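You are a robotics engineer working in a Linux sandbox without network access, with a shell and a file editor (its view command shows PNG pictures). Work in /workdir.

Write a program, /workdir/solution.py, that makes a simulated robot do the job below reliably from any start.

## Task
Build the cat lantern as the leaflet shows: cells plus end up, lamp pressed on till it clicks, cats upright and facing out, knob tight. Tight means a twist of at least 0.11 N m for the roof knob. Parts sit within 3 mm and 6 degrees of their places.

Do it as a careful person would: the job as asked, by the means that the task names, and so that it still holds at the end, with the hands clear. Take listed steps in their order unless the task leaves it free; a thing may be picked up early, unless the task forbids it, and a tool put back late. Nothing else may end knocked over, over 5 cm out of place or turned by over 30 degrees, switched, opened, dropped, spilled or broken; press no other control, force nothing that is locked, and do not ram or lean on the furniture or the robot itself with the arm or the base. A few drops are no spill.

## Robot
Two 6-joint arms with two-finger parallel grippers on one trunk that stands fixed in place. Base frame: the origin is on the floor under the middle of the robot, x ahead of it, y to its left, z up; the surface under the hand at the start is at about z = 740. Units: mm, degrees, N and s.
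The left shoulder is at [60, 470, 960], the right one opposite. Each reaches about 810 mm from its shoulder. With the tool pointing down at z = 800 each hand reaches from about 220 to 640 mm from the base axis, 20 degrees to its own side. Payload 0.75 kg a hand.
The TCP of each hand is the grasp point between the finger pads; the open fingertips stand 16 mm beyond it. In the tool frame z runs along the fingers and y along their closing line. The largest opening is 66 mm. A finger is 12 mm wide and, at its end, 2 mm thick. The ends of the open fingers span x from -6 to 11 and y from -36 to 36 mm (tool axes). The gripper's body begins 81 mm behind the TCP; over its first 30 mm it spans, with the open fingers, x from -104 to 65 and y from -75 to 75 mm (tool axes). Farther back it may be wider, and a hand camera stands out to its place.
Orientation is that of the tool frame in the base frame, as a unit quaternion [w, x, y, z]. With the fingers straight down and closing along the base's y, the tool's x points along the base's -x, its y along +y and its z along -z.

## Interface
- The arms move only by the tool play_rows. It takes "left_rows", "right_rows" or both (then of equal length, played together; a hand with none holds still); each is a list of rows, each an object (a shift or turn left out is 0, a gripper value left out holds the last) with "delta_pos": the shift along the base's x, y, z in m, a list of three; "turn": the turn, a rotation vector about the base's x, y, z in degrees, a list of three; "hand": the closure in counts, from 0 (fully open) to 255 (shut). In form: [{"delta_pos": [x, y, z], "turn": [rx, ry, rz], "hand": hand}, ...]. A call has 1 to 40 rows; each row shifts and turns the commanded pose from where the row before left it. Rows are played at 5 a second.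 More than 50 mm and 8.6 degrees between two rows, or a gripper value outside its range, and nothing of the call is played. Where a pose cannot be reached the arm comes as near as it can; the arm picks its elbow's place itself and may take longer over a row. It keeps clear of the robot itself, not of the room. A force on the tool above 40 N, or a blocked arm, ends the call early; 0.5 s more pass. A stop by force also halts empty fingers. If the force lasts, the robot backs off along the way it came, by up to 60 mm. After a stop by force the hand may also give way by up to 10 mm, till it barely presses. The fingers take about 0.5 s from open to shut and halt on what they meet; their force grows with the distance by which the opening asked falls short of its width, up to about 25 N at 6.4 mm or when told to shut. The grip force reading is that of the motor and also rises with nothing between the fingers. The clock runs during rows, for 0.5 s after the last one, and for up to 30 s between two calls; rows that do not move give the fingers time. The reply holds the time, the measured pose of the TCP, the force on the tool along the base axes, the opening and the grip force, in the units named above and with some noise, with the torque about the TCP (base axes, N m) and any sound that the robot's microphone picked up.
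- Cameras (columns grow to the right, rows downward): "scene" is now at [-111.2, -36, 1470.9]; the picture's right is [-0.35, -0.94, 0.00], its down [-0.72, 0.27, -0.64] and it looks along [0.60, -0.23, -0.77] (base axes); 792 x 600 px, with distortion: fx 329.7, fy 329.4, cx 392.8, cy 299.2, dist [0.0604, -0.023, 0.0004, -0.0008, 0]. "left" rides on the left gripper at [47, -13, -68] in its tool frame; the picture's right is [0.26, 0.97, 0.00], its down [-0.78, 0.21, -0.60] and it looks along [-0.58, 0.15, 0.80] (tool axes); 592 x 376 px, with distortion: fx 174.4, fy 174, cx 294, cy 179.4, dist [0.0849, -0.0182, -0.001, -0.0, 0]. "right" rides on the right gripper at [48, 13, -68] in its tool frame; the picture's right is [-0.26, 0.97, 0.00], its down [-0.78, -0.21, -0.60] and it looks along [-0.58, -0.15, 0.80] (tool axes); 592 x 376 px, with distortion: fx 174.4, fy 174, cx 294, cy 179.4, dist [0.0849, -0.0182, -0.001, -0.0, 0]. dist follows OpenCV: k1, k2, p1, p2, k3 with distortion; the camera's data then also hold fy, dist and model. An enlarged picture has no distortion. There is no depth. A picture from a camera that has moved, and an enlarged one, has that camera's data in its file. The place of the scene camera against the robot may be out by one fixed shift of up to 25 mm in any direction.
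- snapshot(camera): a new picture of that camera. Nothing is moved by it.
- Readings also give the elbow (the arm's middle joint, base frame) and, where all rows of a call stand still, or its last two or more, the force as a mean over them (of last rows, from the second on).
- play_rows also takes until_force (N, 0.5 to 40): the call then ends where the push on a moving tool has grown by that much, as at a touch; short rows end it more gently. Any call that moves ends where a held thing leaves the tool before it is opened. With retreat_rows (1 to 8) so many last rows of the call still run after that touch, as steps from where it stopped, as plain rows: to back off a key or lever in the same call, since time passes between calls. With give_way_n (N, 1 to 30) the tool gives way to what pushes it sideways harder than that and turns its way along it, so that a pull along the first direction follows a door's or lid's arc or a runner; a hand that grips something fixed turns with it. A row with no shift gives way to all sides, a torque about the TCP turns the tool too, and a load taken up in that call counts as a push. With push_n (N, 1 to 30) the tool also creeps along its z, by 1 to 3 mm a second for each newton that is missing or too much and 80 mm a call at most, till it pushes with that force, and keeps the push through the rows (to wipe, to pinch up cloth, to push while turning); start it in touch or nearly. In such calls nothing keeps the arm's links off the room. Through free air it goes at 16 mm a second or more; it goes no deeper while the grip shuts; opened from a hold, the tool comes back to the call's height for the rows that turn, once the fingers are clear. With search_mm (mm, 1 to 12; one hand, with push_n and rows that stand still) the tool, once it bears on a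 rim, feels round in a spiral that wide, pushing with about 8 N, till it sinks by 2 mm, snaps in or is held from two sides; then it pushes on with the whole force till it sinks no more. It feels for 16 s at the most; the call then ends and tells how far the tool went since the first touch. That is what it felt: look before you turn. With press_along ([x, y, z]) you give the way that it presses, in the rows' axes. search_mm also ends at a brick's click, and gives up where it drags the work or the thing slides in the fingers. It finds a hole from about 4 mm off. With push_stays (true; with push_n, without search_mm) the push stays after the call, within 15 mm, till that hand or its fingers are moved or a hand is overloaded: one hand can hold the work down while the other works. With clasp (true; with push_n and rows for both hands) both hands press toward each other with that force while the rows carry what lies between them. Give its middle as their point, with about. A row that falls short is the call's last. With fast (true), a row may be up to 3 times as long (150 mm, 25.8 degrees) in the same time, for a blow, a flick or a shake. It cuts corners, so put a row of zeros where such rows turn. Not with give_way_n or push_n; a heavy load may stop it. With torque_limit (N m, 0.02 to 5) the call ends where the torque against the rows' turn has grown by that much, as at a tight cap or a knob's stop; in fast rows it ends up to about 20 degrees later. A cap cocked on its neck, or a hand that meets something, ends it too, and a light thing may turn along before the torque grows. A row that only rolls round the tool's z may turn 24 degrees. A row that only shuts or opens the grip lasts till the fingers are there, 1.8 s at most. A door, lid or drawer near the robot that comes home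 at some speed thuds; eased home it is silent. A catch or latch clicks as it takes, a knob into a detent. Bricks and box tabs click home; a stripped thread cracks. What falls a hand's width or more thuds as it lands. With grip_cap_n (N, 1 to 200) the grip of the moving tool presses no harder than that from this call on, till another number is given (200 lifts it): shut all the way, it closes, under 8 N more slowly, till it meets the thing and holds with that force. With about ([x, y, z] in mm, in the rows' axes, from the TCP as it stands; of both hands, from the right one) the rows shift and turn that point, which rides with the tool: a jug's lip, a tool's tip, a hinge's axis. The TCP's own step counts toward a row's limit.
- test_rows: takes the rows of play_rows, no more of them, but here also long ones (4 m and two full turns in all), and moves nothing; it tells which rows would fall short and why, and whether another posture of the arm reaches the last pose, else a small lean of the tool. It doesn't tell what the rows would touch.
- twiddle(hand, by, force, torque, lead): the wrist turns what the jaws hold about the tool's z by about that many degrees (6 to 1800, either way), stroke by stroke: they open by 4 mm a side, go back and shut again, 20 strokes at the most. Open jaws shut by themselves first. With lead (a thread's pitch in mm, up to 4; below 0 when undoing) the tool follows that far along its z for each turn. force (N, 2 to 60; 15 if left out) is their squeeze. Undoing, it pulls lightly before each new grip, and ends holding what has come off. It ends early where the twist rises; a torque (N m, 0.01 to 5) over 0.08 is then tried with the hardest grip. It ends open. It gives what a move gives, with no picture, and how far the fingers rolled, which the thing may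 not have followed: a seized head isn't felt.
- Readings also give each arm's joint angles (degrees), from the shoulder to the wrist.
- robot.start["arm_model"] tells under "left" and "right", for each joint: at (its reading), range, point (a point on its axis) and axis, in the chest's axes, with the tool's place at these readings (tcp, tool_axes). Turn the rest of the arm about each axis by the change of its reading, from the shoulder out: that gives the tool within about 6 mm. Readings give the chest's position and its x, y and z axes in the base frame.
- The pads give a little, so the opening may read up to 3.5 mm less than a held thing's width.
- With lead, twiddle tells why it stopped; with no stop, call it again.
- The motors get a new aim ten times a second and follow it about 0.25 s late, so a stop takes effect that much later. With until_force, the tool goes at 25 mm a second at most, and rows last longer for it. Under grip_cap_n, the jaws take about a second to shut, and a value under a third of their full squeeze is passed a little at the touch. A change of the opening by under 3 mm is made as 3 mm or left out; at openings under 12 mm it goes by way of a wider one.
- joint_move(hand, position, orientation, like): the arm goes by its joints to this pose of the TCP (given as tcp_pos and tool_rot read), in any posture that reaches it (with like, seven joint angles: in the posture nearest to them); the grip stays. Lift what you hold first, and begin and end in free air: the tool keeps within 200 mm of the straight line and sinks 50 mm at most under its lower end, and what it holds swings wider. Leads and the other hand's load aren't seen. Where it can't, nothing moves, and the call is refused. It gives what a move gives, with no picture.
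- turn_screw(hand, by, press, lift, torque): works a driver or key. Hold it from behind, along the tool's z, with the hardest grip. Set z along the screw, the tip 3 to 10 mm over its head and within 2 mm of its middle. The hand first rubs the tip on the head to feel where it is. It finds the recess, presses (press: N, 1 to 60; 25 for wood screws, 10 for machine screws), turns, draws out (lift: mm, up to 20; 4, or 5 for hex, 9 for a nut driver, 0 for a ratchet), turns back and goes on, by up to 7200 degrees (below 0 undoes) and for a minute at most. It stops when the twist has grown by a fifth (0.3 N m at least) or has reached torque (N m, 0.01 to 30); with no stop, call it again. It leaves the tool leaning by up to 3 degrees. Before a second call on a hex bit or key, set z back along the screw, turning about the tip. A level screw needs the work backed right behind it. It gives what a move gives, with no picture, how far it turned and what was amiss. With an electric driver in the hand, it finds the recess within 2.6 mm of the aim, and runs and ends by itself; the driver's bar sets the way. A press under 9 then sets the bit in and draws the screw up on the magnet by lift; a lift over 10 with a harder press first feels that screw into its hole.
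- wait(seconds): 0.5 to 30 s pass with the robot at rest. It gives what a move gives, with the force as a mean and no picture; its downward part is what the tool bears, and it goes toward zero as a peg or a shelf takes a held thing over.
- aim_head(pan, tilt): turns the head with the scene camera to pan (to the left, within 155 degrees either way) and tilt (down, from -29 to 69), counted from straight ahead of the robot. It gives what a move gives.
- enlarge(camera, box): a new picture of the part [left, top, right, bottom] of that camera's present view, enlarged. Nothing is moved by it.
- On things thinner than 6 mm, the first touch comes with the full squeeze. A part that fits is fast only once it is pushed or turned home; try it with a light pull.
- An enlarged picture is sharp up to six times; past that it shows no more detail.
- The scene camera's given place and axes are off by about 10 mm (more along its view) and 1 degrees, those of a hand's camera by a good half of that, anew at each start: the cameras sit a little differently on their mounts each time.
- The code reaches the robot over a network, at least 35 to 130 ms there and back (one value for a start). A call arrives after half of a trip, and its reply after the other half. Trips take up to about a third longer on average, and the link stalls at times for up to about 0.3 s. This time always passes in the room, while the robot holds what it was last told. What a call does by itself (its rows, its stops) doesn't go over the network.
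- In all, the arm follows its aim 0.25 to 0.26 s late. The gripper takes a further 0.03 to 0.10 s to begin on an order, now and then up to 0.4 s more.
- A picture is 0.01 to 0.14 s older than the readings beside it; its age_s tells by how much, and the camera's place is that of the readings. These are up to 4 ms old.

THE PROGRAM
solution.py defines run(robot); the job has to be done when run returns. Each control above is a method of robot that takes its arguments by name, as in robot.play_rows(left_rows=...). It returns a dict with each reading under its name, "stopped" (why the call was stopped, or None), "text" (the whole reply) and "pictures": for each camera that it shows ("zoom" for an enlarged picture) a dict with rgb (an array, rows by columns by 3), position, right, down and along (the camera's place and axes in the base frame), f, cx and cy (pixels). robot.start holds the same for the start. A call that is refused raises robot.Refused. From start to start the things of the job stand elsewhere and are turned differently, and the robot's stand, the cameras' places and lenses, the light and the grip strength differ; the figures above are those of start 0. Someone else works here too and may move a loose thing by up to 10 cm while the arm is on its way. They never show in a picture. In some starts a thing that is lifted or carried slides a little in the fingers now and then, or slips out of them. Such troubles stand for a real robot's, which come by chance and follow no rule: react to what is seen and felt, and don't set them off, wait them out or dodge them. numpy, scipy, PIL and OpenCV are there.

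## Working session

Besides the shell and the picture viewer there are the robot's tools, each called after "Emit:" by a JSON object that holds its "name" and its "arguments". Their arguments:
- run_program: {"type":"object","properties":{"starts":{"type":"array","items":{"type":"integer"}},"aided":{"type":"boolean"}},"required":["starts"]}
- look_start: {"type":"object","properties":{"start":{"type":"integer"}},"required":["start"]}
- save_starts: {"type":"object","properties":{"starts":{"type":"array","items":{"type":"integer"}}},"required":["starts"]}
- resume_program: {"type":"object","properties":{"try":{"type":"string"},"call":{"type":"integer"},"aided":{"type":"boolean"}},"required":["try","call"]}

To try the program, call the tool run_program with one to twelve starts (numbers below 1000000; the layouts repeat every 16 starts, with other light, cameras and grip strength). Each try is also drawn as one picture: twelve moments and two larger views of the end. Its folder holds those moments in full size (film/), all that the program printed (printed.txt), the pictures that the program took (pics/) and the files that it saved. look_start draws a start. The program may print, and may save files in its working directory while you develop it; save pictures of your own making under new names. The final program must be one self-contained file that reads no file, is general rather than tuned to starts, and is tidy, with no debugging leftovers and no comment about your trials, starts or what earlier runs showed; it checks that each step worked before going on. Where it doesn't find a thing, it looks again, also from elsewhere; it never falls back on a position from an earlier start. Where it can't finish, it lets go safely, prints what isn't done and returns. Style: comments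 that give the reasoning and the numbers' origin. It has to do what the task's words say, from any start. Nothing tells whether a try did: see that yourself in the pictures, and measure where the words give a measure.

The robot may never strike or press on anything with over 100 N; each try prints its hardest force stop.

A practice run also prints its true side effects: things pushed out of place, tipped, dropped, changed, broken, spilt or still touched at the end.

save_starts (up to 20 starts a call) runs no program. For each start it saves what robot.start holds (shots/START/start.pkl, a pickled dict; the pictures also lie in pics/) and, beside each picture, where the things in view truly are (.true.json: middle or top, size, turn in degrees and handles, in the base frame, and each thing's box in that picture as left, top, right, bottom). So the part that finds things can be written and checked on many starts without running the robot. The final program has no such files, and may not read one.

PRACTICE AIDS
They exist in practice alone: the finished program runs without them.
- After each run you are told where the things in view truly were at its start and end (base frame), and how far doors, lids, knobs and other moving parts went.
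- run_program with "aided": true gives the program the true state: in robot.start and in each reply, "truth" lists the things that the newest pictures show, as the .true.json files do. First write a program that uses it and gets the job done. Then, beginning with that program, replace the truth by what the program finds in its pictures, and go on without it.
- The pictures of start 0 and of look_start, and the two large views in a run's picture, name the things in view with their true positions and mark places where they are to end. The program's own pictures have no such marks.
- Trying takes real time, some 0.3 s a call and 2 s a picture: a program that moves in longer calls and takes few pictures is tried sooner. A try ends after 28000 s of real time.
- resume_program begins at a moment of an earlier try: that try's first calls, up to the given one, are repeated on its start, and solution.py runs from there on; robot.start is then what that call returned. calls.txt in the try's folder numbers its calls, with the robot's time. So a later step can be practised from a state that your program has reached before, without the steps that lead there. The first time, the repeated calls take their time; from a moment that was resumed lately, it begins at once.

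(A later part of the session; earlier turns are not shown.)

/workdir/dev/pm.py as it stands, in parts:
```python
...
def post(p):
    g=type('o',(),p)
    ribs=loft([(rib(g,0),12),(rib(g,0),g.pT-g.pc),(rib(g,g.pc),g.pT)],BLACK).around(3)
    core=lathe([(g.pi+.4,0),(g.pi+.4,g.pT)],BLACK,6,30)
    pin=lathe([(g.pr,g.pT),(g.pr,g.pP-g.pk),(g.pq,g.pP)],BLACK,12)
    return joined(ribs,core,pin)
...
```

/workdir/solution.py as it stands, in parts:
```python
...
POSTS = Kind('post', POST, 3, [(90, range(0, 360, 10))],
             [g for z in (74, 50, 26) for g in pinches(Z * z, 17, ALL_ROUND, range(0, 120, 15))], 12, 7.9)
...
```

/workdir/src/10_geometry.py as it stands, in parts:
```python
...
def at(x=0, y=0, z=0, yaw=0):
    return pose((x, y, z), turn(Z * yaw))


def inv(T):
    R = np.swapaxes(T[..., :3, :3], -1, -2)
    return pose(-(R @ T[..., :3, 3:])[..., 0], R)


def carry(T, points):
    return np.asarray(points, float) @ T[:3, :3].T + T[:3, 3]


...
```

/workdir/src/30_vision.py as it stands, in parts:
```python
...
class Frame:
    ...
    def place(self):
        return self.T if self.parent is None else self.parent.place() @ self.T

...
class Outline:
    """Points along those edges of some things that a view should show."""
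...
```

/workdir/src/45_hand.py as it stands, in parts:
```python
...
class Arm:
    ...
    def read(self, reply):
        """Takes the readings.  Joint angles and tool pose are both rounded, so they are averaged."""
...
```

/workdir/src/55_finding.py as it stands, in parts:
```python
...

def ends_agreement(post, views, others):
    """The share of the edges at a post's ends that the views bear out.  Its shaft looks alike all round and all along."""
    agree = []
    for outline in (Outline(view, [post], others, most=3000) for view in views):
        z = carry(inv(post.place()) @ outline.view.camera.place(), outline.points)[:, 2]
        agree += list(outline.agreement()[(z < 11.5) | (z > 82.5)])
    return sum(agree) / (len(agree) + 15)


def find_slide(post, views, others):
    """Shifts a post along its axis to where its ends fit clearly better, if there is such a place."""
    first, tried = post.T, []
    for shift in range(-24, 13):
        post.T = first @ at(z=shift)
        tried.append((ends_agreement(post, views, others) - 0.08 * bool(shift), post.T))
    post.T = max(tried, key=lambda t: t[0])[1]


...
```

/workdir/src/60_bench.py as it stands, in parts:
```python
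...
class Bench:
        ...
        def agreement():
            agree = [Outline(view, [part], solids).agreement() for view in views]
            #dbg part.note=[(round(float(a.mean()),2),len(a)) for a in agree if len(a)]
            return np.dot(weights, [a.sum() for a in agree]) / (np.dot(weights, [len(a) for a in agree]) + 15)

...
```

```bash
cd /workdir && cat src/45_hand.py src/40_arm.py && cat src/20_shapes.py
```

```text
# ---------------------------------------------------------------- an arm

SAG = np.array([0, 0.13, 0.17, 0.8, 0.8, 0.8])       # degrees that a joint gives per N m
PLAY = np.array([0.12, 0.14, 0.1, 0.18, 0.2, 0.17])  # degrees that friction leaves it behind its command,
DRAG = np.array([0, 0.09, 0.08, 0.1, 0.1, 0.1])      # and how many more per N m
WOBBLE = spread(0.6, 0.18)                           # how far any move strays from its aim, by chance
WIDEST = 66.0
# What is unknown of an arm at first: the zeros of its joints, its shoulder's place against the
# board (as far as the scene camera is off) and its camera's place on the hand.
DOUBT = np.array([0.6, 0.6, 0.6, 2.5, 2.5, 2.5, 15, 15, 5, 0.3, 0.3, 1.5, 5, 5, 5, 0.6, 0.6, 0.6])
SCATTER = spread(0.4, 0.15)                          # what a calibrated arm is still off by


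def quaternion_pose(position, q):
    return pose(position, Rotation.from_quat(np.roll(q, -1)).as_matrix())


def camera_pose(picture):
    axes = np.array([picture['right'], picture['down'], picture['along']]).T
    return pose(picture['position'], Rotation.from_matrix(axes).as_matrix())


class Arm:
    """An arm, its calibration against the board, and moves that allow for its soft joints."""

    def __init__(self, robot, side):
        self.robot, self.side = robot, side
        self.sign = 1 if side == 'left' else -1
        self.shoulder = at(60, 470 * self.sign, 960)
        self.stand = self.shoulder
        self.errors, self.doubt, self.sightings = np.zeros(18), np.diag(DOUBT ** 2), []
        self.local = np.eye(4)
        self.cap, self.sounds, self.goal, self.shunned = 200, [], None, []
        self.tool = Frame(np.eye(4))
        self.lens = inv(self.reading(robot.start)) @ camera_pose(robot.start['pictures'][side])
        self.camera = Frame(self.lens, parent=self.tool)
        self.fingers = [Frame(np.eye(4), parent=self.tool, shape=shape) for shape in FINGERS]
        self.forearm = Frame(np.eye(4), shape=LOWER_ARM)
        self.body = [*self.fingers, Frame(np.eye(4), parent=self.tool, shape=PALMS[side]), self.forearm]
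        self.read(robot.start)
        # For each joint an offset and factors on its sag and its play; then how far off self.sent may be.
        self.habits = np.repeat([0.0, 1, 1], 6)
        self.habit_doubt = np.diag(np.repeat([0.04, 0.15, 0.2, 0], 6) ** 2)
        self.lose_track()

    def reading(self, reply):
        return quaternion_pose(reply[self.side + '_tcp_pos'], reply[self.side + '_tool_rot'])

    def read(self, reply):
        """Takes the readings.  Joint angles and tool pose are both rounded, so they are averaged."""
        q = np.delete(reply[self.side + '_joint angles'], 2) * np.array([-self.sign, 1, 1] * 2)
        q[5] *= -self.sign
        T, told = chain(q)[0], inv(self.shoulder) @ self.reading(reply)
        J = leverage(q, T[:3, 3])
        miss = np.r_[told[:3, 3] - T[:3, 3], turn_of(told @ inv(T))]
        self.q = q + np.linalg.solve(J.T @ J + 2 * np.eye(6), J.T @ miss)
        self.width = reply[self.side + '_gripper_width']
        self.twist = -np.dot(reply[self.side + '_torque'], self.reading(reply)[:3, 2])
        self.sounds += [reply['heard']] if reply.get('heard') else []
        #dbg self.force = np.array(reply[self.side + '_ft_force'])
        self.update()

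    def update(self):
        self.tool.T = self.tool_at(self.q)
        self.camera.T = nudged(self.lens, self.errors[12:])
        for finger, way in zip(self.fingers, (1, -1)):
            finger.T = at(y=way * self.width / 2)
        self.forearm.T = self.tool.T @ self.wrist(self.q)

    def wrist(self, q):
        """The forearm's end in the tool's frame."""
        q = q + self.errors[:6]
        return pose(-HAND * Z, about(2, -q[..., 5]) @ about(1, -q[..., 4]))

    def base(self):
        return self.local @ nudged(self.stand, self.errors[6:12])

    def tool_at(self, q):
        """Where the tool truly is, in the board's frame, at these joint readings."""
        return self.base() @ chain(q + self.errors[:6])[0]

    def joints(self, T):
        return joints_for(inv(self.base()) @ T) - self.errors[:6]

    def camera_at(self, q):
        """The camera's pose at these readings, and how it changes with each of the errors."""
        T = chain(q + self.errors[:6])[0] @ nudged(self.lens, self.errors[12:])
        J = np.kron(np.eye(2), T[:3, :3].T) @ leverage(q + self.errors[:6], T[:3, 3])
        return nudged(self.stand, self.errors[6:12]) @ T, np.c_[J, transfer(T), np.eye(6)]

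    def tool_doubt(self):
        J = transfer(inv(self.camera.T)) @ self.camera_at(self.q)[1]
        return J @ self.doubt @ J.T + SCATTER

    def calibrate(self):
        """Adds the tool's pose as just measured, and finds the errors that explain all such poses."""
        J = transfer(self.camera.T)
        self.sightings.append((self.q, self.camera.place(), np.linalg.inv(J @ (self.tool.cov + SCATTER) @ J.T)))
        for _ in range(3):
            information, pull = np.diag(DOUBT ** -2), -self.errors / DOUBT ** 2
            for q, seen, weight in self.sightings:
                T, J = self.camera_at(q)
                miss = change_of(T, seen)
                weight = weight / (1 + miss @ weight @ miss / 12)
                information, pull = information + J.T @ weight @ J, pull + J.T @ weight @ miss
            self.doubt = np.linalg.inv(information)
            self.errors = self.errors + self.doubt @ pull
        self.local = np.eye(4)
        self.update()

    def shift(self, motion):
        """Carries all that is known of the arm's place along with a motion against the board."""
        self.stand, self.local = motion @ self.stand, np.eye(4)
        self.sightings = [(q, motion @ seen, weight) for q, seen, weight in self.sightings]
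        self.update()

    def anchor(self, seen):
        """Makes the readings agree, in postures near this one, with the camera's pose as seen."""
        self.update()
        self.local = nudged(np.eye(4), change_of(np.eye(4), seen @ inv(self.camera.place()) @ self.local))
        self.update()

    def lag(self, q, way, push=0 * Z):
        """The matrix that gives, from the habits, how far each joint stays behind its command.

        way is the sign of each joint's motion, and push the force (N) that the tool is to exert.
        """
        load = weight_on_joints(q) + leverage(q, chain(q)[0][:3, 3])[:3].T @ push / -(1000 * RAD)
        return np.hstack([np.eye(6), np.diag(-SAG * load), np.diag(way * (PLAY + DRAG * np.abs(load)))])

    def command_for(self, q, push=0):
        """The commanded pose that keeps the arm at rest at these readings, pushing down by so many newtons."""
        return chain(q + self.lag(q, 0, -Z * push) @ self.habits)[0]

    def lose_track(self):
        """Guesses the commanded pose anew, after the robot has changed it by itself."""
        self.sent = self.command_for(self.q)
        self.habit_doubt[18:], self.habit_doubt[:, 18:] = 0, 0
        self.habit_doubt[18:, 18:] = spread(8, 0.5)

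    def learn(self, command, way):
        """A Kalman filter's step: the joints that were sliding at a move's end show their lag."""
        sliding = np.abs(way) > 0.9
        J = leverage(self.q, chain(self.q)[0][:3, 3])
        back = np.linalg.solve(J.T @ J + 0.01 * np.eye(6), J.T)
        H = np.hstack([self.lag(self.q, way), back])[sliding]
        miss = (command - self.q)[sliding] - H[:, :18] @ self.habits
        noise = (back @ WOBBLE @ back.T + 0.07 ** 2 * np.eye(6))[np.ix_(sliding, sliding)]
        self.habit_doubt[:6, :6] += 0.01 ** 2 * np.eye(6)
        surprise = miss @ np.linalg.solve(H @ self.habit_doubt @ H.T + noise, miss)
        #dbg if surprise>15: dbg('   surprise',self.side,surprise,miss,sliding*1)
        if surprise > 40:
            self.habit_doubt[18:, 18:] += spread(3, 0.3)
        gain = self.habit_doubt @ H.T @ np.linalg.inv(H @ self.habit_doubt @ H.T + noise)
        step = gain @ miss
        self.habits += step[:18]
        self.sent = pose(self.sent[:3, 3] - step[18:21], turn(-step[21:]) @ self.sent[:3, :3])
        self.habit_doubt -= gain @ H @ self.habit_doubt

    def follow(self, path, free=True, push=0, **stops):
        """Moves through these joint readings, a row for each, and returns the last reply.

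        Each joint is commanded ahead by its lag, and by its share of a downward push (N): a
        command that merely lay deeper would shove sideways too, as the joints are not equally
        stiff.  The last row takes push and play back, or the joints would creep on.  Only free
        moves are learned from.
        """
        path = np.array([self.q, *path])
        last, commands = len(path) - 1, []
        forces = np.minimum(np.arange(last + 1) / min(last, 3), 1)[:, None] * -Z * push
        aims = np.array([q + (self.lag(q, 0, f) - self.lag(q, 0)) @ self.habits for q, f in zip(path, forces)])
        for k in range(1, last + 1):
            way = np.clip((aims[min(k + 1, last)] - aims[max(k - 3, 0)]) / 0.05, -1, 1)
            commands.append(path[k] + self.lag(path[k], way, forces[k]) @ self.habits)
        reply = self.send([chain(q)[0] for q in commands + commands[-1:] * 2] + [self.command_for(path[-1])], **stops)
        if free and not reply['stopped']:
            self.learn(commands[-1], way * ((self.q - path[max(last - 3, 0)]) * way > 0.05))
        return reply

    def send(self, poses, **stops):
        """Plays rows that take the commanded pose through these poses of the shoulder's frame."""
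        rows = []
        for T in poses:
            shift, swing = T[:3, 3] - self.sent[:3, 3], turn_of(T @ inv(self.sent))
            count = int(max(norm(shift) / 49, norm(swing) / 8.5)) + 1
            rows += [{'delta_pos': (shift / count / 1000).tolist(), 'turn': (swing / count).tolist()}] * count
            self.sent = T
        for start in range(0, len(rows), 40):
            reply = self.robot.play_rows(**{self.side + '_rows': rows[start:start + 40]}, **stops)
            self.read(reply)
            # A row that falls short ends the call too, but only the text says so.
            reply['stopped'] = reply['stopped'] or 'out of reach' in reply['text']
            if reply['stopped']:
                self.lose_track()
                break
        return reply

    def swing(self, stops, pace=1):
        """Goes by the joints through these joint readings; at pace 1 nearly as fast as rows may.

        The arm cuts corners and swings past its goal, so the rows grow shorter toward both ends.
        """
        fine = np.concatenate([[self.q], *(np.linspace(a, b, 9)[1:] for a, b in zip([self.q, *stops], stops))])
        poses = [chain(q)[0] for q in fine]
        steps = np.array([change_of(a, b) for a, b in zip(poses, poses[1:])])
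        length = np.cumsum([0, *np.maximum(norm(steps[:, :3], axis=1) / 42, norm(steps[:, 3:], axis=1) / 8) + 1e-6])
        marks = [0]
        for end in length[8::8]:
            while marks[-1] < end:
                gone, left = marks[-1], length[-1] - marks[-1]
                marks.append(min(end, gone + pace * min(1, 0.2 + 0.45 * gone, 0.08 + 0.4 * left)))
        return self.follow(np.transpose([np.interp(marks[1:], length, joint) for joint in fine.T]))

    def slide(self, T, pace=15, free=True, push=0):
        """Goes straight to a tool pose, by pace mm a row."""
        change = change_of(self.tool.T, T)
        count = int(max(norm(change[:3]) / pace, norm(change[3:]) / 4)) + 1
        shares = [*np.arange(1, count) / count, *[1 - 0.25 / count] * int(norm(change[:3]) > 6), 1]
        return self.follow([self.joints(nudged(self.tool.T, change * share)) for share in shares], free, push)

    def grip(self, width, most=200):
        """Sets the opening; 0 shuts the fingers, with their full force or with so many newtons at most."""
        counts = int(np.clip(round(255 * (1 - width / WIDEST)), 0, 255))
        cap, self.cap = {'grip_cap_n': most} if most != self.cap else {}, most
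        self.read(self.robot.play_rows(**{self.side + '_rows': [{'hand': counts}]}, **cap))
# ---------------------------------------------------------------- kinematics
# Lengths as in robot.start["arm_model"].  Joints: waist, shoulder, elbow, forearm roll, wrist
# pitch, wrist roll.  The limits keep some degrees from the joints' ends, from a straight elbow
# (11 degrees) and from a straight wrist, where the robot's own solver might change posture.

UPPER_ARM, FOREARM, HAND = np.array([59.55, 0, 300]), 300, 199.744
LOWEST = np.array([-120, -60, 20, -160, 10, -168])
HIGHEST = np.array([120, 66, 160, 160, 120, 168])


def about(axis, angle):
    """Rotation matrices about the coordinate axis 0, 1 or 2, for any number of angles."""
    c, s = np.cos(np.asarray(angle) * RAD), np.sin(np.asarray(angle) * RAD)
    R = np.zeros(c.shape + (3, 3))
    i, j = (axis + 1) % 3, (axis + 2) % 3
    R[..., axis, axis], R[..., i, i], R[..., j, j], R[..., i, j], R[..., j, i] = 1, c, c, -s, s
    return R


def chain(q):
    """The tool's pose in the shoulder's frame, and a point and the axis of each joint."""
    R = [about(2, q[0])]
    for axis, angle in zip((1, 1, 2, 1, 2), q[1:]):
        R.append(R[-1] @ about(axis, angle))
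    elbow = R[1] @ UPPER_ARM
    wrist = elbow + R[2][:, 2] * FOREARM
    points = np.array([0 * Z, 0 * Z, elbow, wrist, wrist, wrist])
    axes = np.array([r[:, k] for r, k in zip(R, (2, 1, 1, 2, 1, 2))])
    return pose(wrist + R[5][:, 2] * HAND, R[5]), points, axes


def leverage(q, point):
    """How a point on the tool shifts (mm) and turns (degrees) with a degree of each joint: 6 x 6."""
    _, points, axes = chain(q)
    return np.c_[np.cross(axes, point - points) * RAD, axes].T


def joints_for(T):
    """The joints, elbow up, that give these tool poses; a straight elbow where out of reach."""
    wrist = T[..., :3, 3] - T[..., :3, 2] * HAND
    upper, crank = norm(UPPER_ARM), np.arctan2(UPPER_ARM[0], UPPER_ARM[2])
    bend = np.arccos(np.clip(((wrist ** 2).sum(-1) - upper ** 2 - FOREARM ** 2) / (2 * upper * FOREARM), -1, 1))
    lean = (np.arctan2(norm(wrist[..., :2], axis=-1), wrist[..., 2])
            - np.arctan2(FOREARM * np.sin(bend), upper + FOREARM * np.cos(bend)))
    waist = np.arctan2(wrist[..., 1], wrist[..., 0])
    M = np.swapaxes(about(2, waist / RAD) @ about(1, (lean + bend) / RAD), -1, -2) @ T[..., :3, :3]
    return np.stack([waist, lean - crank, bend + crank, np.arctan2(M[..., 1, 2], M[..., 0, 2]),
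                     np.arccos(np.clip(M[..., 2, 2], -1, 1)), np.arctan2(M[..., 2, 1], -M[..., 2, 0])], -1) / RAD


def room_in_joints(q):
    return np.minimum(q - LOWEST, HIGHEST - q).min(-1)


def weight_on_joints(q):
    """The torques (N m) of the arm's own weight, from the masses of a ViperX 300's links."""
    T, points, axes = chain(q)
    elbow, wrist = points[2:4]
    masses = ((1, 0.79, 0.68 * elbow), (2, 0.32, elbow + 0.35 * (wrist - elbow)),
              (3, 0.41, elbow + 0.84 * (wrist - elbow)), (4, 0.115, wrist + 45 * T[:3, 2]),
              (5, 0.6, wrist + 120 * T[:3, 2] - 12 * T[:3, 0]))
    return sum(kg * 0.00981 * (np.cross(Z, middle - points) * axes).sum(1) * (np.arange(6) <= link)
               for link, kg, middle in masses)
# ---------------------------------------------------------------- the kit
# Sizes are measured in enlarged pictures of the parts, to about 0.1 mm.  The board's frame has
# its origin on the board under the middle of the lantern's base, x away from the robot, z up.

BROWN, GREY, BLACK, WOOD = (165, 100, 58), (70, 65, 65), (42, 29, 18), (227, 200, 148)
CREAM, ORANGE, STEEL, WHITE = (188, 159, 120), (235, 180, 85), (195, 190, 185), (215, 210, 202)
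BLUE, GOLD, AMBER, YELLOW = (56, 57, 78), (190, 135, 45), (225, 190, 140), (228, 220, 148)
IVORY = (240, 235, 226)

BOARD_X, BOARD_Y, TABLE_Z = 135, 369, -14    # half sizes; the table lies one board's thickness lower
CORNER = 54.0                                # from the lantern's middle to a post
SILL = 20.6                                  # height of the sockets and of the sills between them
CUP = 15.5                                   # from the middle to a cell's cup
POST_HOLDERS = [(-7.8 + 55 * i, 122 + 50 * j) for i in range(3) for j in range(2)]
PANEL_RACKS = [(-7.8 + 55 * i, 245 + 80 * j) for i in range(3) for j in range(2)]
CELL_RINGS = [(-88, 245 + 45 * i) for i in range(3)]
FRAME_REST = (66, -170, 9)


def triangle(flat, apex):
    """A triangle with cut corners, one of them toward -x, by its sides' distances from the middle."""
    y = (apex - flat / 2) / np.sin(60 * RAD)
    return np.array([turn(Z * 120 * k) @ [flat, side * y, 0] for k in range(3) for side in (-1, 1)])[:, :2]


def rib(bevel):
    """The outline of one of a post's three ribs, which lies toward -x between two grooves."""
    radius, groove = 8.5 - bevel, 1.85 + bevel
    lip = np.arcsin(groove / radius) / RAD
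    outer = [radius * heading(a) for a in np.linspace(120 + lip, 240 - lip, 5)]
    return np.array(outer + [turn(Z * 240) @ [3.3, -groove, 0], turn(Z * 120) @ [3.3, groove, 0]])[:, :2]


BASE = joined(
    lathe([(69, 0), (69, 7.1), (68, 8)], BROWN, 6, 30),
    block(6, 42, 8, SILL - 0.1, BROWN).moved(at(CORNER * np.cos(30 * RAD))).around(6),
    loft([(triangle(7.25, 9.25), 8), (triangle(7.25, 9.25), SILL), (triangle(4.95, 6.95), SILL),
          (triangle(4.05, 6.05), SILL - 1.2), (triangle(4.05, 6.05), 8.5)], BROWN).moved(at(CORNER)).around(6, 30),
    lathe([(9.47, 8), (9.47, 26.5), (8.4, 26.5), (7.45, 25.5), (7.45, 8.5)], BROWN).moved(at(CUP)).around(3),
    lathe([(4, 8), (4, 65.5), (3, 66.6)], STEEL, 16))
BOARD = joined(
    block(2 * BOARD_X, 2 * BOARD_Y, TABLE_Z, 0, WOOD),
    block(8.8, 27.6, 0, 7.6, GREY).moved(at(63.4)).around(3),
    *(lathe([(10.4, 0), (10.4, 12.6), (8.3, 12.6), (8.3, 0.5)], GREY, 16).moved(at(*p)) for p in CELL_RINGS),
    *(lathe([(9.9, 0), (9.9, 12.5), (7.5, 12.5), (7.5, 0.5)], GREY, 16).moved(at(*p)) for p in POST_HOLDERS),
    *(loft([(rectangle(10.6, 54.7), 0), (rectangle(10.6, 54.7), 12), (rectangle(4, 47.7), 12),
            (rectangle(4, 47.7), 0.5)], GREY).moved(at(*p)) for p in PANEL_RACKS))
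POST = joined(
    loft([(triangle(3, 5), 0), (triangle(3.9, 5.9), 0.9), (triangle(3.9, 5.9), 11.2)], BLACK),
    loft([(rib(0), 11.2), (rib(0), 83), (rib(0.9), 84)], BLACK).around(3),
    lathe([(3.8, 11.2), (3.8, 84)], BLACK, 6, 30),
    lathe([(2.95, 84), (2.95, 89.3), (1.35, 90.9)], BLACK, 12))
PANEL = block(3.05, 46.4, 0, 70.4, IVORY)
FRAME = joined(
    block(10, 38.5, 0.8, 7.7, ORANGE).moved(at(CORNER * np.cos(30 * RAD))).around(6),
    lathe([(3.4, 1.3), (4.7, 0), (9.05, 0), (9.05, 8), (4.7, 8), (3.4, 6.7), (3.4, 1.3)], ORANGE, 16)
    .moved(at(CORNER)).around(6, 30))
CELL = lathe([(6.4, 0), (7.07, 0.8), (7.07, 34.25), (7.07, 48.85), (6.55, 49.65), (2.75, 49.65), (2.75, 50.2)],
             [BLUE] * 3 + [WHITE] * 3 + [STEEL] * 2)
LAMP = lathe([(4.2, 8), (4.2, 1.1), (5.3, 0), (23.05, 0), (23.05, 8), (9.95, 8), (9.95, 18), (5, 18.2), (5, 19.6)],
             [WHITE] * 8 + [YELLOW] * 2, 32)
DIFFUSER = lathe([(10.5, 13.6), (10.5, 1), (11.5, 0), (13.57, 0), (13.57, 12.6), (12.5, 15.45), (3, 17.3)], AMBER, 32)
KNOB = lathe([(4.3, 9), (4.3, 0), (8.65, 0), (8.95, 0.3), (8.95, 10), (13.3, 12.05), (13.3, 22.1), (8.2, 25.9), (3, 26.4)], GOLD)
ROOF = joined(
    loft([(slab(38.2, 40.2, -15, 15), 0), (slab(38.2, 41.4, -15, 15), 2), (slab(38.2, 41.4, -15, 15), 6.8)], BROWN).around(6),
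    lathe([(68, 6.8), (68, 9.3), (16.05, 33.5), (16.05, 46.3), (15.1, 47.8)], BROWN, 6, 30),
    lathe([(3.9, 47.8), (3.9, 56.4), (3.3, 57)], STEEL, 12))
```

```bash
cd /workdir && cat src/30_vision.py && cat dev/x4.py dev/s5.py dev/dr.py dev/sl.py dev/p3.py
```

```text
# ---------------------------------------------------------------- seeing
# Poses are measured by laying the edges of the shapes over those of a picture.

class Frame:
    """An uncertain pose in a parent frame (the board, if none), and the shape that stands there."""

    def __init__(self, T, cov=None, parent=None, shape=None):
        self.T, self.cov, self.parent, self.shape = T, cov, parent, shape

    def place(self):
        return self.T if self.parent is None else self.parent.place() @ self.T

    def rides_on(self, other):
        return self is other or self.parent is not None and self.parent.rides_on(other)

    def attach(self, parent):
        self.T = self.place() if parent is None else inv(parent.place()) @ self.place()
        self.parent = parent


class View:
    """An enlarged picture (these have no distortion) and the frame of its camera."""

    def __init__(self, picture, camera):
        self.camera, self.covers, self.light = camera, [], np.zeros(3)
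        self.f, self.centre = picture['f'], np.array([picture['cx'], picture['cy']])
        smooth = cv2.GaussianBlur(np.asarray(picture['rgb'], np.float32), (0, 0), 0.9)
        self.smooth, self.size = cv2.convertScaleAbs(smooth), np.array(smooth.shape[1::-1])
        # Whole numbers spare memory; the slopes count in sixteenths of a grey level a pixel.
        self.gx, self.gy = (np.int16(np.round(cv2.Sobel(smooth, cv2.CV_32F, k, 1 - k, scale=2))) for k in (1, 0))
        # Most pixels lie on no edge, so the median slope is the camera's grain.
        self.faint = max(32.0, 2.5 * float(np.median(np.hypot(self.gx[::3, ::3], self.gy[::3, ::3]))))
        self.found = self.distances = None

    def freeze(self, covers):
        """Makes the view fit to keep: notes where its camera and the robot's own parts now are."""
        self.camera = Frame(self.camera.place()) if self.camera.parent else self.camera
        self.covers = [Frame(thing.place(), shape=thing.shape) for thing in covers]
        return self

    def pixels(self, points):
        """Where points given in the camera's axes show."""
        return points[..., :2] / np.maximum(points[..., 2:], 1e-6) * self.f + self.centre

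    def project(self, points):
        return self.pixels(carry(inv(self.camera.place()), points))

    def rays(self, pixels):
        flat = (np.asarray(pixels, float) - self.centre) / self.f
        return np.concatenate([flat, np.ones_like(flat[..., :1])], -1)

    def on_level(self, pixels, z):
        """The points at height z that these pixels show."""
        T = self.camera.place()
        way = self.rays(pixels) @ T[:3, :3].T
        return T[:3, 3] + way * ((z - T[2, 3]) / way[..., 2:])

    def inside(self, pixels, border=4):
        return ((pixels > border) & (pixels < self.size - 1 - border)).all(-1)

    def read(self, image, pixels):
        grid = np.asarray(pixels, np.float32).reshape(len(pixels), -1, 2)
        values = cv2.remap(image, grid, None, cv2.INTER_LINEAR, borderMode=cv2.BORDER_REPLICATE)
        return np.float32(values).reshape(*np.shape(pixels)[:-1], -1)

    def edge_distances(self):
        """For each of 8 directions, every pixel's distance in quarter pixels to the nearest edge that faces that way."""
        if self.distances is None:
            best = np.argmax(np.hypot(self.gx, self.gy), 2)[..., None]
            gx, gy = (np.take_along_axis(g, best, 2)[..., 0] for g in (self.gx, self.gy))
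            self.found = cv2.Canny(gx, gy, self.faint, 1.8 * self.faint, L2gradient=True) > 0
            way = np.arctan2(gy, gx) * (8 / np.pi)
            blanks = (np.uint8(~self.found | (np.abs(wrapped(way - k, 8)) > 0.9)) for k in range(8))
            self.distances = np.array([np.uint8(np.minimum(4 * cv2.distanceTransform(blank, cv2.DIST_L2, 3) + 0.5, 255))
                                       for blank in blanks])
        return self.distances

    def surfaces(self, things):
        """The triangles that face the camera within its view, in its axes, and whose they are."""
        back = inv(self.camera.place())
        low, high = self.rays([[0, 0], self.size])[:, :2]
        found, owners = [np.zeros((0, 3, 3))], [np.zeros((0, 2), int)]
        for k, thing in enumerate(things):
            t = carry(back @ thing.place(), thing.shape.triangles)
            out = (t[..., :2] < low * t[..., 2:]).all(1) | (t[..., :2] > high * t[..., 2:]).all(1)
            keep = np.flatnonzero(~out.any(1))
            keep = keep[(np.cross(t[keep, 0], t[keep, 1]) * t[keep, 2]).sum(1) < 0]
            found.append(t[keep])
            owners.append(np.c_[np.full(len(keep), k), keep])
        return np.concatenate(found), np.concatenate(owners)

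    def covered(self, things):
        """A picture that is 1 where these things show."""
        mask = np.zeros(self.size[::-1], np.uint8)
        for corners in self.surfaces(things)[0]:
            kept = []
            for a, b in zip(corners, np.roll(corners, -1, axis=0)):
                kept += [a] if a[2] > 5 else []
                kept += [a + (b - a) * (5 - a[2]) / (b[2] - a[2])] if (a[2] > 5) != (b[2] > 5) else []
            if kept:
                cv2.fillConvexPoly(mask, np.round(self.pixels(np.array(kept))).astype(np.int32), 1)
        return mask

    def cast(self, triangles, pixels):
        """The depth of the nearest of these triangles at each pixel, and its index (-1 for none)."""
        rays = self.rays(pixels).astype(np.float32)
        sides = np.cross(triangles, np.roll(triangles, -1, axis=1))
        volume = (sides[:, 0] * triangles[:, 2]).sum(1)
        walls = unit(sides).astype(np.float32)
        depth, index = np.full(len(rays), np.inf), np.full(len(rays), -1)
        for start in range(0, len(rays), 1000):
            i, j = np.nonzero(np.logical_and.reduce([rays[start:start + 1000] @ walls[:, k].T <= 0
                                                     for k in range(3)]))
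            i += start
            far = volume[j] / np.minimum((rays[i] * sides[j].sum(1)).sum(1), -1e-9)
            order = np.argsort(-far)
            depth[i[order]], index[i[order]] = far[order], j[order]
        return depth, index


class Outline:
    """Points along those edges of some things that a view should show."""

    def __init__(self, view, things, others, most=700, whole=False):
        self.view, self.things = view, things
        back = inv(view.camera.place())
        ends, owner = [], []
        for k, thing in enumerate(things):
            T, shape = back @ thing.place(), thing.shape
            e = carry(T, shape.edges)
            facing = ((shape.normals @ T[:3, :3].T) * unit(e[:, :1])).sum(2) < 0
            shows = (facing[:, 0] != facing[:, 1]) | (shape.sharp & facing.any(1))
            ends.append(e[shows & (e[..., 2].max(1) > 20)])
            owner.append(np.full(len(ends[-1]), k))
        ends, owner = np.concatenate(ends), np.concatenate(owner)
        # Cut edges short 20 mm before the camera, then space points evenly in the picture.
        for a, b in ((0, 1), (1, 0)):
            near = ends[:, a, 2] < 20
            part = (20 - ends[near, a, 2:]) / (ends[near, b, 2:] - ends[near, a, 2:])
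            ends[near, a] += part * (ends[near, b] - ends[near, a])
        px = view.pixels(ends)
        length = norm(px[:, 1] - px[:, 0], axis=1)
        length[(px < 0).all(1).any(1) | (px > view.size).all(1).any(1)] = 0
        total = np.cumsum(length)
        along = np.arange(2, total[-1] if len(total) else 0, 4.0)
        edge = np.searchsorted(total, along)
        part = (1 - (total[edge] - along) / length[edge])[:, None]
        pixels = px[edge, 0] * (1 - part) + px[edge, 1] * part
        keep = np.flatnonzero(view.inside(pixels, 6))
        keep = keep[::1 + len(keep) // (2 * most)]
        edge, part, pixels = edge[keep], part[keep], pixels[keep]
        depth = 1 / ((1 - part[:, 0]) / ends[edge, 0, 2] + part[:, 0] / ends[edge, 1, 2])
        solid = things if whole else things + [t for t in others if t not in things] + view.covers
        front = view.cast(view.surfaces(solid)[0], pixels)[0]
        keep = np.flatnonzero(front > depth - 0.3)
        edge = edge[keep]
        self.pixels, self.owner = pixels[keep], owner[edge]
        self.points = view.rays(self.pixels) * depth[keep, None]
        self.normal = unit(px[edge, 1] - px[edge, 0]) @ [[0, 1], [-1, 0]]
        # An edge is found to about 0.4 pixel, and the shapes are true to about 0.1 mm.
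        self.noise = np.hypot(0.4, 0.1 * view.f / depth[keep])

    def motion(self, free):
        """How each point moves in the picture with a change of the free frames: points x 2 x 6n."""
        view, p = self.view, self.points
        lens = np.zeros((len(p), 2, 3))
        lens[:, 0, 0] = lens[:, 1, 1] = view.f / p[:, 2]
        lens[:, :, 2] = -view.f * p[:, :2] / p[:, 2:] ** 2
        columns = []
        for frame in free:
            T = inv(view.camera.place()) @ frame.place()
            sign = np.array([int(t.rides_on(frame)) for t in self.things]) - view.camera.rides_on(frame)
            swing = np.cross(T[:3, :3].T, (p - T[:3, 3])[:, None]).transpose(0, 2, 1) * RAD
            columns.append(np.concatenate([lens @ T[:3, :3], lens @ swing], 2) * sign[self.owner, None, None])
        return np.concatenate(columns, 2)

    def candidates(self, reach):
        """The three clearest edges across each point: their offsets in pixels and their weights."""
        view, steps = self.view, np.arange(-reach - 1, reach + 2)
        spots = self.pixels[:, None] + steps[:, None] * self.normal[:, None]
        n, gx, gy = self.normal[:, None, None], view.read(view.gx, spots), view.read(view.gy, spots)
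        slope = (gx * n[..., 0] + gy * n[..., 1]) / 1.5
        across = norm(slope, axis=2)[:, 1:-1]
        aslant = norm(gx * n[..., 1] - gy * n[..., 0], axis=2)[:, 1:-1] / 1.5
        # The lens blurs light, which goes about as the square of the grey level; so the edge is
        # where that square is steepest.  The grey level itself is steepest nearer the dark side.
        steep = norm(slope * (view.read(view.smooth, spots) + 10), axis=2)
        a, b, c = steep[:, :-2], steep[:, 1:-1], steep[:, 2:]
        peak = (b > a) & (b >= c) & (across > view.faint) & (aslant < 0.6 * across)
        offset = steps[1:-1] + 0.5 * (a - c) / np.minimum(a - 2 * b + c, -1e-6) * peak
        weight = peak * across / (across + 3 * view.faint)
        best = np.argsort(-weight, 1)[:, :3]
        return np.take_along_axis(offset, best, 1), np.take_along_axis(weight, best, 1)

    def agreement(self):
        """Which points have an edge of the picture right under them."""
        if not len(self.pixels):
            return np.zeros(0, bool)
        offset, weight = self.candidates(4)
        return ((weight > 0) & (np.abs(offset) < 0.8 + 1.5 * self.noise[:, None])).any(1)


def block_diagonal(blocks):
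    M = np.zeros((6 * len(blocks),) * 2)
    for k, b in enumerate(blocks):
        M[6 * k:6 * k + 6, 6 * k:6 * k + 6] = b
    return M


def search(outlines, free, cov):
    """The change, within the reach of cov, that brings the outlines nearest to edges of the pictures.

    Many guesses are scored, and the best ones bred, while the tolerated distance shrinks.
    """
    random = np.random.default_rng(0)
    root = np.linalg.cholesky(cov)
    picks = [slice(None, None, 1 + len(o.pixels) // 220) for o in outlines]
    moves = [o.motion(free)[pick] @ root for o, pick in zip(outlines, picks)]
    flat = np.concatenate(moves).reshape(-1, len(cov))
    power, axes = np.linalg.eigh(flat.T @ flat / len(flat))
    swing = np.sqrt(np.maximum(power, 1e-9))
    tolerance = 1.5
    while np.prod(np.maximum(1, 2.5 * swing / tolerance)) > 3000:
        tolerance *= 1.15
    guesses = random.standard_normal((4000, len(cov))) * 1.25 * (swing > 0.3 * tolerance)
    guesses[0] = 0
    while True:
        score = -0.004 * (guesses ** 2).sum(1)
        for o, pick, move in zip(outlines, picks, moves):
            distances = o.view.edge_distances()
            way = np.round(np.arctan2(o.normal[pick, 1], o.normal[pick, 0]) * 8 / np.pi).astype(int) % 8
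            u, v = (np.clip(np.float32(guesses) @ np.float32(move[:, k] @ axes).T + o.pixels[pick, k] + 0.5,
                            0, o.view.size[k] - 1).astype(np.int32) for k in (0, 1))
            near = distances[way, v, u] / np.float32(4 * tolerance)
            score += (1 / (1 + near * near)).sum(1) / (len(flat) / 2)
        best = guesses[np.argsort(-score)[:50]]
        if tolerance <= 1.5:
            return root @ axes @ best[0]
        jitter = np.minimum(0.7 * tolerance / swing, 0.4)
        guesses = np.r_[best, np.repeat(best, 24, 0) + random.standard_normal((1200, len(cov))) * jitter]
        tolerance = max(1.5, 0.7 * tolerance)


def fit(views, things, free, others, wide=True):
    """Moves the free frames till the things lie on the pictures' edges, within their covariances.

    Returns the share of the outline that agrees, the number of its points and the new covariances.
    """
    first = [frame.T for frame in free]
    cov = block_diagonal([frame.cov for frame in free])
    prior = np.linalg.inv(cov)
    information = prior
    for reach in ((0,) if wide else ()) + (6, 3):
        outlines = [o for o in (Outline(view, things, others) for view in views) if len(o.pixels) > 5]
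        if not outlines:
            return 0.0, 0, [frame.cov for frame in free]
        if reach == 0:
            step = search(outlines, free, cov)
        else:
            J = np.concatenate([(o.motion(free) * o.normal[..., None]).sum(1) for o in outlines])
            offset, weight = (np.concatenate(c) for c in zip(*(o.candidates(reach) for o in outlines)))
            noise = np.concatenate([o.noise for o in outlines])[:, None]
            gone = np.concatenate([change_of(T, frame.T) for T, frame in zip(first, free)])
            step = np.zeros(len(cov))
            for slack in np.geomspace(reach / 2.5, reach / 8, 7):
                miss = offset - (J @ step)[:, None]
                like = weight * np.exp(-0.5 * miss ** 2 / (slack ** 2 + noise ** 2))
                # Neighbouring points err alike, so about eight of them count as one.
                share = like / (like.sum(1, keepdims=True) + 0.15) / noise ** 2 / 8
                information = prior + (J * share.sum(1)[:, None]).T @ J
                step = np.linalg.solve(information, J.T @ (share * offset).sum(1) - prior @ gone)
        for k, frame in enumerate(free):
            frame.T = nudged(frame.T, step[6 * k:6 * k + 6])
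    agree = ((weight > 0) & (np.abs(offset - (J @ step)[:, None]) < 0.6 + 1.5 * noise)).any(1)
    after = np.linalg.inv(information)
    return agree.mean(), len(agree), [after[k:k + 6, k:k + 6] for k in range(0, len(after), 6)]
def build(self):
    b=self.bench; self.survey(); rnd=np.random.default_rng(int(abs(b.robot.start['left_tcp_pos'][0]*1000+b.eye.T[0,3]*1000)))
    gone=[]
    for kind,mode in ((PANELS,'lift'),(POSTS,'lift'),(PANELS,'lift'),(PANELS,'carry'),(POSTS,'carry')):
        try:
            parts=[p for p in b.parts if p.kind is kind]; rnd.shuffle(parts)
            for part in parts:
                room=b.room([part]); top=kind.grips[:,2,3]>55
                c=np.array([pick_efforts(a,room,part)+np.where(top,0,9)[:,None] for a in b.arms]); cost,(a,g,t)=best_of(c)
                if cost<6: break
            arm,grip,width=b.arms[a],kind.turns[t]@kind.grips[g],kind.widths[g]
            self.come_near(arm,part.T@grip,width); part.cov=doubt_at(part,(2,2,.7),(1.5,1.5,3)); was=part.T
            held=self.take(arm,part,grip,width); rise=headroom(kind,part.T,b.room([part]))
            part.parent,part.T,part.width=arm.tool,held,width
            arm.slide(shifted(arm.tool.T,Z*(rnd.uniform(13,26) if mode=='lift' else rise)),7)
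            if mode=='carry':
                b.travel(arm,arm.joints(shifted(arm.tool.T,np.array([rnd.uniform(-120,-60),rnd.uniform(-170,-80),rnd.uniform(40,80)]))))
            dbg('DROP',kind.name,mode,part.place()[:3,3])
            arm.grip(width+5); part.attach(None); b.parts.remove(part); gone.append((kind.name,was,part.T)); arm.read(b.robot.wait(seconds=1))
            arm.slide(shifted(arm.tool.T,Z*30)); b.rest(arm)
        except Trouble as e:
            dbg('TROUBLE',e)
            if part in b.parts: b.parts.remove(part); gone.append((kind.name,part.T,part.T))
    tiles=[note_light(v,b.board,b.known()) for v in b.overview()]
    above=b.views_from_above([(x, y) for x, ys in ((-150, (-70, 140, 350)), (90, (-70, 140, 300, 420))) for y in ys])
    def sl(v): return dict(png=cv2.imencode('.png',v.raw)[1],f=v.f,cx=v.centre[0],cy=v.centre[1],cam=v.camera.place(),light=v.light,covers=[c.T for c in v.covers])
    pickle.dump(dict(tiles=[sl(v) for v in tiles],above=[sl(v) for v in above],gone=gone,parts=[(p.kind.name,p.T) for p in b.parts],leaflet=(b.leaflet.T,b.leaflet.shape is LEAFLET),deck=b.deck.T),open('drop.pkl','wb'))
Builder.build=build
_vi=View.__init__
def vi(s,p,c): _vi(s,p,c); s.raw=np.array(p['rgb'],np.uint8)
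View.__init__=vi
# offline: identify() for one kind at a time on the drop views; prints the best guesses against the truth
from dr import *
for s in map(int,sys.argv[1:]):
    b,T,V,G=loadd(s)
    L=pickle.load(open(f'/workdir/runs/021_start{s}/log.pkl','rb')); k0=[k for k,(n,a,r) in enumerate(L) if n=='wait'][-1]
    tr={(x['name'],tuple(x['centre'])):x for n,a,r in L[k0+1:] for x in r.get('truth',[]) if 'centre' in x and ('post' in x['name'] or 'panel' in x['name'])}
    tr=[(n,np.array(c)-origin(s),x['tilt']) for (n,c),x in tr.items() if not any(norm(p.middle()-np.array(c)+origin(s))<6 for p in b.parts)]
    # what fell back into its holder counts as known
    for n,c,tilt in list(tr):
        for p in kit_in_holders():
            if p.kind.name in n and norm(p.middle()-c)<6 and tilt<8:
                p.cov=doubt_at(p,(2,2,.7),(2,3,3)); fit(sightings(T+V,p),[p],[p],b.known()); b.parts.append(p); tr=[t for t in tr if t[1] is not c]
    print(s,[(n,c,t) for n,c,t in tr],flush=True); room=Room(b.known()); found=[]
    for kind in (PANELS,POSTS):
        t=time.time(); R=[]
        for searched in [T]+[[v] for v in V]: R+=identify([kind],searched,T+V,b.known(),room,[])
        R.sort(key=lambda r:-r[0]); sh=[]
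        for seen,p in R:
            if len(sh)<5 and not any(norm(p.middle()-q.middle())<8 for q in sh):
                sh.append(p); d=min(norm(p.middle()-c) for n,c,_ in tr if kind.name in n)
                print('   ',kind.name,'%.2f'%seen,np.array(p.note),p.middle(),'tilt %.0f'%angle_between(p.T[:3,2],Z),'TRUE %.1f'%d if d<15 else '')
                if d<15: found.append(p)
        print('    %.0f s'%(time.time()-t),flush=True)
    sheet([overlay(v,found,b.known()) for v in V[2:]+T[1:3]+T[4:]] if found else [V[0].raw],f'/workdir/pics/drop{s}.png',3)
from all import *
def loadd(s):
    D=pickle.load(open(f'/workdir/keep/drop/{s}.pkl','rb'))
    b=Bench(Fake(s%16)); b.deck.T=D['deck']; b.leaflet=Frame(D['leaflet'][0],shape=LEAFLET if D['leaflet'][1] else WEDGE)
    K={k.name:k for k,_ in STEPS}; b.parts=[Part(K[n],T) for n,T in D['parts']]
    shapes=[c.shape for c in b.covers()]
    def mk(d):
        v=View(dict(rgb=cv2.imdecode(d['png'],1),f=d['f'],cx=d['cx'],cy=d['cy']),Frame(d['cam'])); v.light=d['light']
        v.covers=[Frame(T,shape=sh) for T,sh in zip(d['covers'],shapes)]; v.raw=cv2.imdecode(d['png'],1); return v
    return b,[mk(d) for d in D['tiles']],[mk(d) for d in D['above']],[(K[n],a,c) for n,a,c in D['gone']]
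if __name__=='__main__':
    for s in map(int,sys.argv[1:]):
        b,T,A,G=loadd(s)
        sheet([v.raw for v in A],f'/workdir/pics/drop{s}.png',3)
        print(s,[v.size for v in A])
# offline: how well does Bench.measure follow a slide in the fingers?  sl.py kinds runs...
from all import *
K={k.name:k for k,_ in STEPS}; kinds=sys.argv[1].split(','); rnd=np.random.default_rng(1)
for run in sys.argv[2:]:
    M=pickle.load(open(glob.glob(f'../keep/m_0*_start{run}.pkl')[0],'rb')); b=Bench(Fake(int(run)%16)); cnt={}
    for m in M:
        if not m['held'] or m['kind'] not in kinds: continue
        cnt[m['kind']]=cnt.get(m['kind'],0)+1
        if cnt[m['kind']]%3!=1 and m['kind'] in('post','panel'): continue
        arm=b.arms[m['side']=='left']; b.deck.T=m['deck']
        for a,B in zip(b.arms,m['bodies']):
            a.tool.T=B[2]; a.forearm.T=B[3]
            for f,T in zip(a.fingers,B): f.T=inv(B[2])@T
        b.parts=[Part(K[n],T) for n,T in m['parts']]; part=b.parts[m['part']]; part.attach(arm.tool); T0=part.T; tool=arm.tool.T
        k=max(i for i,v in enumerate(m['views']) if v['scene']); vs=[m['views'][0]]+m['views'][k:]
        arm.camera.T=inv(tool)@vs[-1]['cam']; b.eye.T=vs[1]['cam']
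        b.locate_tool=lambda *a:True; arm.anchor=lambda *a:None; out=[]
        for d,ang in ((0,0),(4,2),(8,5),(12,8),(20,0)):
            it=iter(vs); b.look=lambda a,*x,**k:(lambda v:View(dict(v,rgb=cv2.imdecode(v['png'],1)),b.eye if v['scene'] else arm.camera))(next(it))
            arm.tool.T=tool; down=unit(tool[2,:3]*[1,0,1])
            part.T=pose(PINCH+down*d,turn(Y*ang*rnd.choice([-1,1])))@pose(-PINCH)@T0
            g=[(part.T,doubt_in_hand(part,*x)) for x in ((0.7,0.8),(2,4),(5,14))]
            seen=b.measure(arm,part,g,(),np.zeros((1,3)) if len(vs)>3 else None); e=change_of(tool@T0,part.place())
            out.append('%s%.1f/%.1f'%('' if seen else '!',norm(e[:3]),norm(e[3:5] if part.kind.folds==24 else e[3:])))
        print(run,m['n'],m['kind'],len(vs),out,flush=True)
# kinematic dry run of the whole Builder on the 16 layouts (perfect arm, perfect sight)
exec(open('all.py').read()); exec(open('p2.py').read().split('def sim')[0].replace('from all import *',''))
OUT=[]; V=os.environ.get('V')
def dbg(*a):
    s=' '.join(('%.1f'%x if isinstance(x,(float,np.floating)) else str(x)) for x in a)
    if V: print(s)
    if a[0] in('TROUBLE','GAVE UP') or 'NARROW' in s: OUT.append(CUR[0]+': '+s[:14]+s[-40:].split(']')[-1])
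    if a[0]=='CHOSE': CUR[0]=a[1]
CUR=['']; ROWS=[0]
def mark(b): pass
def follow(s,path,free=True,push=0,**k):
    s.q=np.array(path[-1]); ROWS[0]+=len(path)+5.5; s.update(); s.force=0; s.sent=chain(s.q)[0]
    if room_in_joints(s.q)<-5: OUT.append('JOINT %s %s'%(CUR[0],s.q))
    if push>23: s.sounds.append('snap')
    s.twist=0
    return {'stopped':None}
def grip(s,width,most=200):
    s.width=width if width else s.last; s.update(); ROWS[0]+=6
def send(s,poses,**k): s.twist=1; ROWS[0]+=4
Arm.follow,Arm.grip,Arm.send=follow,grip,send
_take=Builder.take
def take(s,arm,part,g,w,most=200): arm.last=w; return _take(s,arm,part,g,w,most)
Builder.take=take
_ho=Builder.hand_over
def ho(s,*a): N['pass']+=1; return _ho(s,*a)
Builder.hand_over=ho
_cs=Builder.check_seated
_tk=Builder.turn_knob
def tk(s,arm,axis,way):
    n=len(stroke(arm,axis,arm.tool.T,way)); N.setdefault('strokes',[]).append((n*8,round(angle_between(arm.tool.T[:3,2],-Z)))); _tk(s,arm,axis,way); return len(N['strokes'])>2
Builder.turn_knob=tk
_wk=Builder.wring_knob
def wk(s,arm,axis):
    N['wring']=(round(angle_between(arm.tool.T[:3,2],-Z)),np.round(arm.q),np.round(arm.joints(screwed(arm.tool.T,axis,np.array([-12])))[0]-arm.q,1)); return _wk(s,arm,axis)
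Builder.wring_knob=wk
def me(s,arm,part,guesses,*a): part.T=guesses[0][0]; return True
Bench.measure=me; Bench.follow_board=lambda s:None; Builder.survey=lambda s:None
SKIP=[K[k] for k in os.environ.get('SKIP','').split(',') if k]
for n in map(int,sys.argv[1:]):
    t=time.time(); OUT.clear(); N={'pass':0}; ROWS[0]=0
    B=Builder(Fake(n)); B.bench=bench(n)
    for a in B.bench.arms: a.force=0
    try: B.build(); B.withdraw()
    except Trouble as e: OUT.append('GAVE UP %s'%e)
    print(n,'%.0fs'%(time.time()-t),N,'sim %.0f'%(ROWS[0]/5),OUT,flush=True)
```

```bash
cd /workdir && cp -r src old/src_022a && python - <<'E'
import re
def sub(f,a,b,n=1):
    s=open(f).read(); assert s.count(a)>=1,(f,a); assert n==0 or s.count(a)==n,(f,a,s.count(a)); open(f,'w').write(s.replace(a,b))
f='src/55_finding.py'
sub(f,'''def ends_agreement(post, views, others):
    """The share of the edges at a post's ends that the views bear out.  Its shaft looks alike all round and all along."""
    agree = []
    for outline in (Outline(view, [post], others, most=3000) for view in views):
        z = carry(inv(post.place()) @ outline.view.camera.place(), outline.points)[:, 2]
        agree += list(outline.agreement()[(z < 11.5) | (z > 82.5)])
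    return sum(agree) / (len(agree) + 15)


def find_slide(post, views, others):
    """Shifts a post along its axis to where its ends fit clearly better, if there is such a place."""
    first, tried = post.T, []
    for shift in range(-24, 13):
        post.T = first @ at(z=shift)
        tried.append((ends_agreement(post, views, others) - 0.08 * bool(shift), post.T))
    post.T = max(tried, key=lambda t: t[0])[1]
''','''def ends_agreement(part, views, others):
    """The share of the edges at the ends of a post or panel that the views bear out.  The rest looks alike all along."""
    agree, (low, high) = [], (11.5, 82.5) if part.kind is POSTS else (0.4, 70)
    for outline in (Outline(view, [part], others, most=3000) for view in views):
        z = carry(inv(part.place()) @ outline.view.camera.place(), outline.points)[:, 2]
        agree += list(outline.agreement()[(z < low) | (z > high)])
    return sum(agree) / (len(agree) + 15)


def find_slide(part, views, others):
    """Shifts a post or panel along its length to where its ends fit clearly better, if there is such a place."""
    first, tried = part.T, []
    for shift in range(-24, 13):
        part.T = first @ at(z=shift)
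        tried.append((ends_agreement(part, views, others) - 0.08 * bool(shift), part.T))
    part.T = max(tried, key=lambda t: t[0])[1]
''')
E
cd dev && (time python sl.py panel 65) 2>&1 | tail -20
```

```text
65 523 panel 3 ['0.2/0.0', '0.2/0.0', '0.2/0.1', '0.2/0.0', '0.1/0.0']
65 558 panel 3 ['0.2/0.3', '0.5/0.1', '0.3/0.2', '0.2/0.2', '17.8/0.3']
65 573 panel 4 ['0.1/0.1', '2.3/1.0', '7.1/1.7', '11.1/5.6', '20.3/1.0']
65 613 panel 3 ['0.2/0.2', '0.1/0.2', '0.1/0.1', '1.6/0.4', '0.1/0.1']
65 633 panel 4 ['0.1/0.1', '0.2/0.4', '0.1/0.1', '0.1/0.3', '20.5/0.6']
65 674 panel 3 ['0.1/0.1', '0.3/0.2', '0.2/0.1', '0.2/0.1', '19.7/0.3']
65 710 panel 3 ['0.4/0.2', '0.4/0.2', '10.0/9.0', '0.4/0.2', '18.8/1.3']
65 733 panel 4 ['0.3/0.1', '4.1/1.3', '0.3/0.1', '12.2/8.5', '19.7/0.4']
65 773 panel 4 ['0.2/0.2', '2.0/0.4', '1.9/0.4', '0.2/0.2', '4.4/1.0']
65 822 panel 3 ['0.4/0.1', '0.5/0.1', '0.4/0.1', '0.4/0.1', '0.5/0.1']
65 839 panel 4 ['0.2/0.1', '0.3/0.1', '3.9/0.6', '0.3/0.1', '0.2/0.1']

real	0m30.544s
user	0m58.644s
sys	0m0.422s
```

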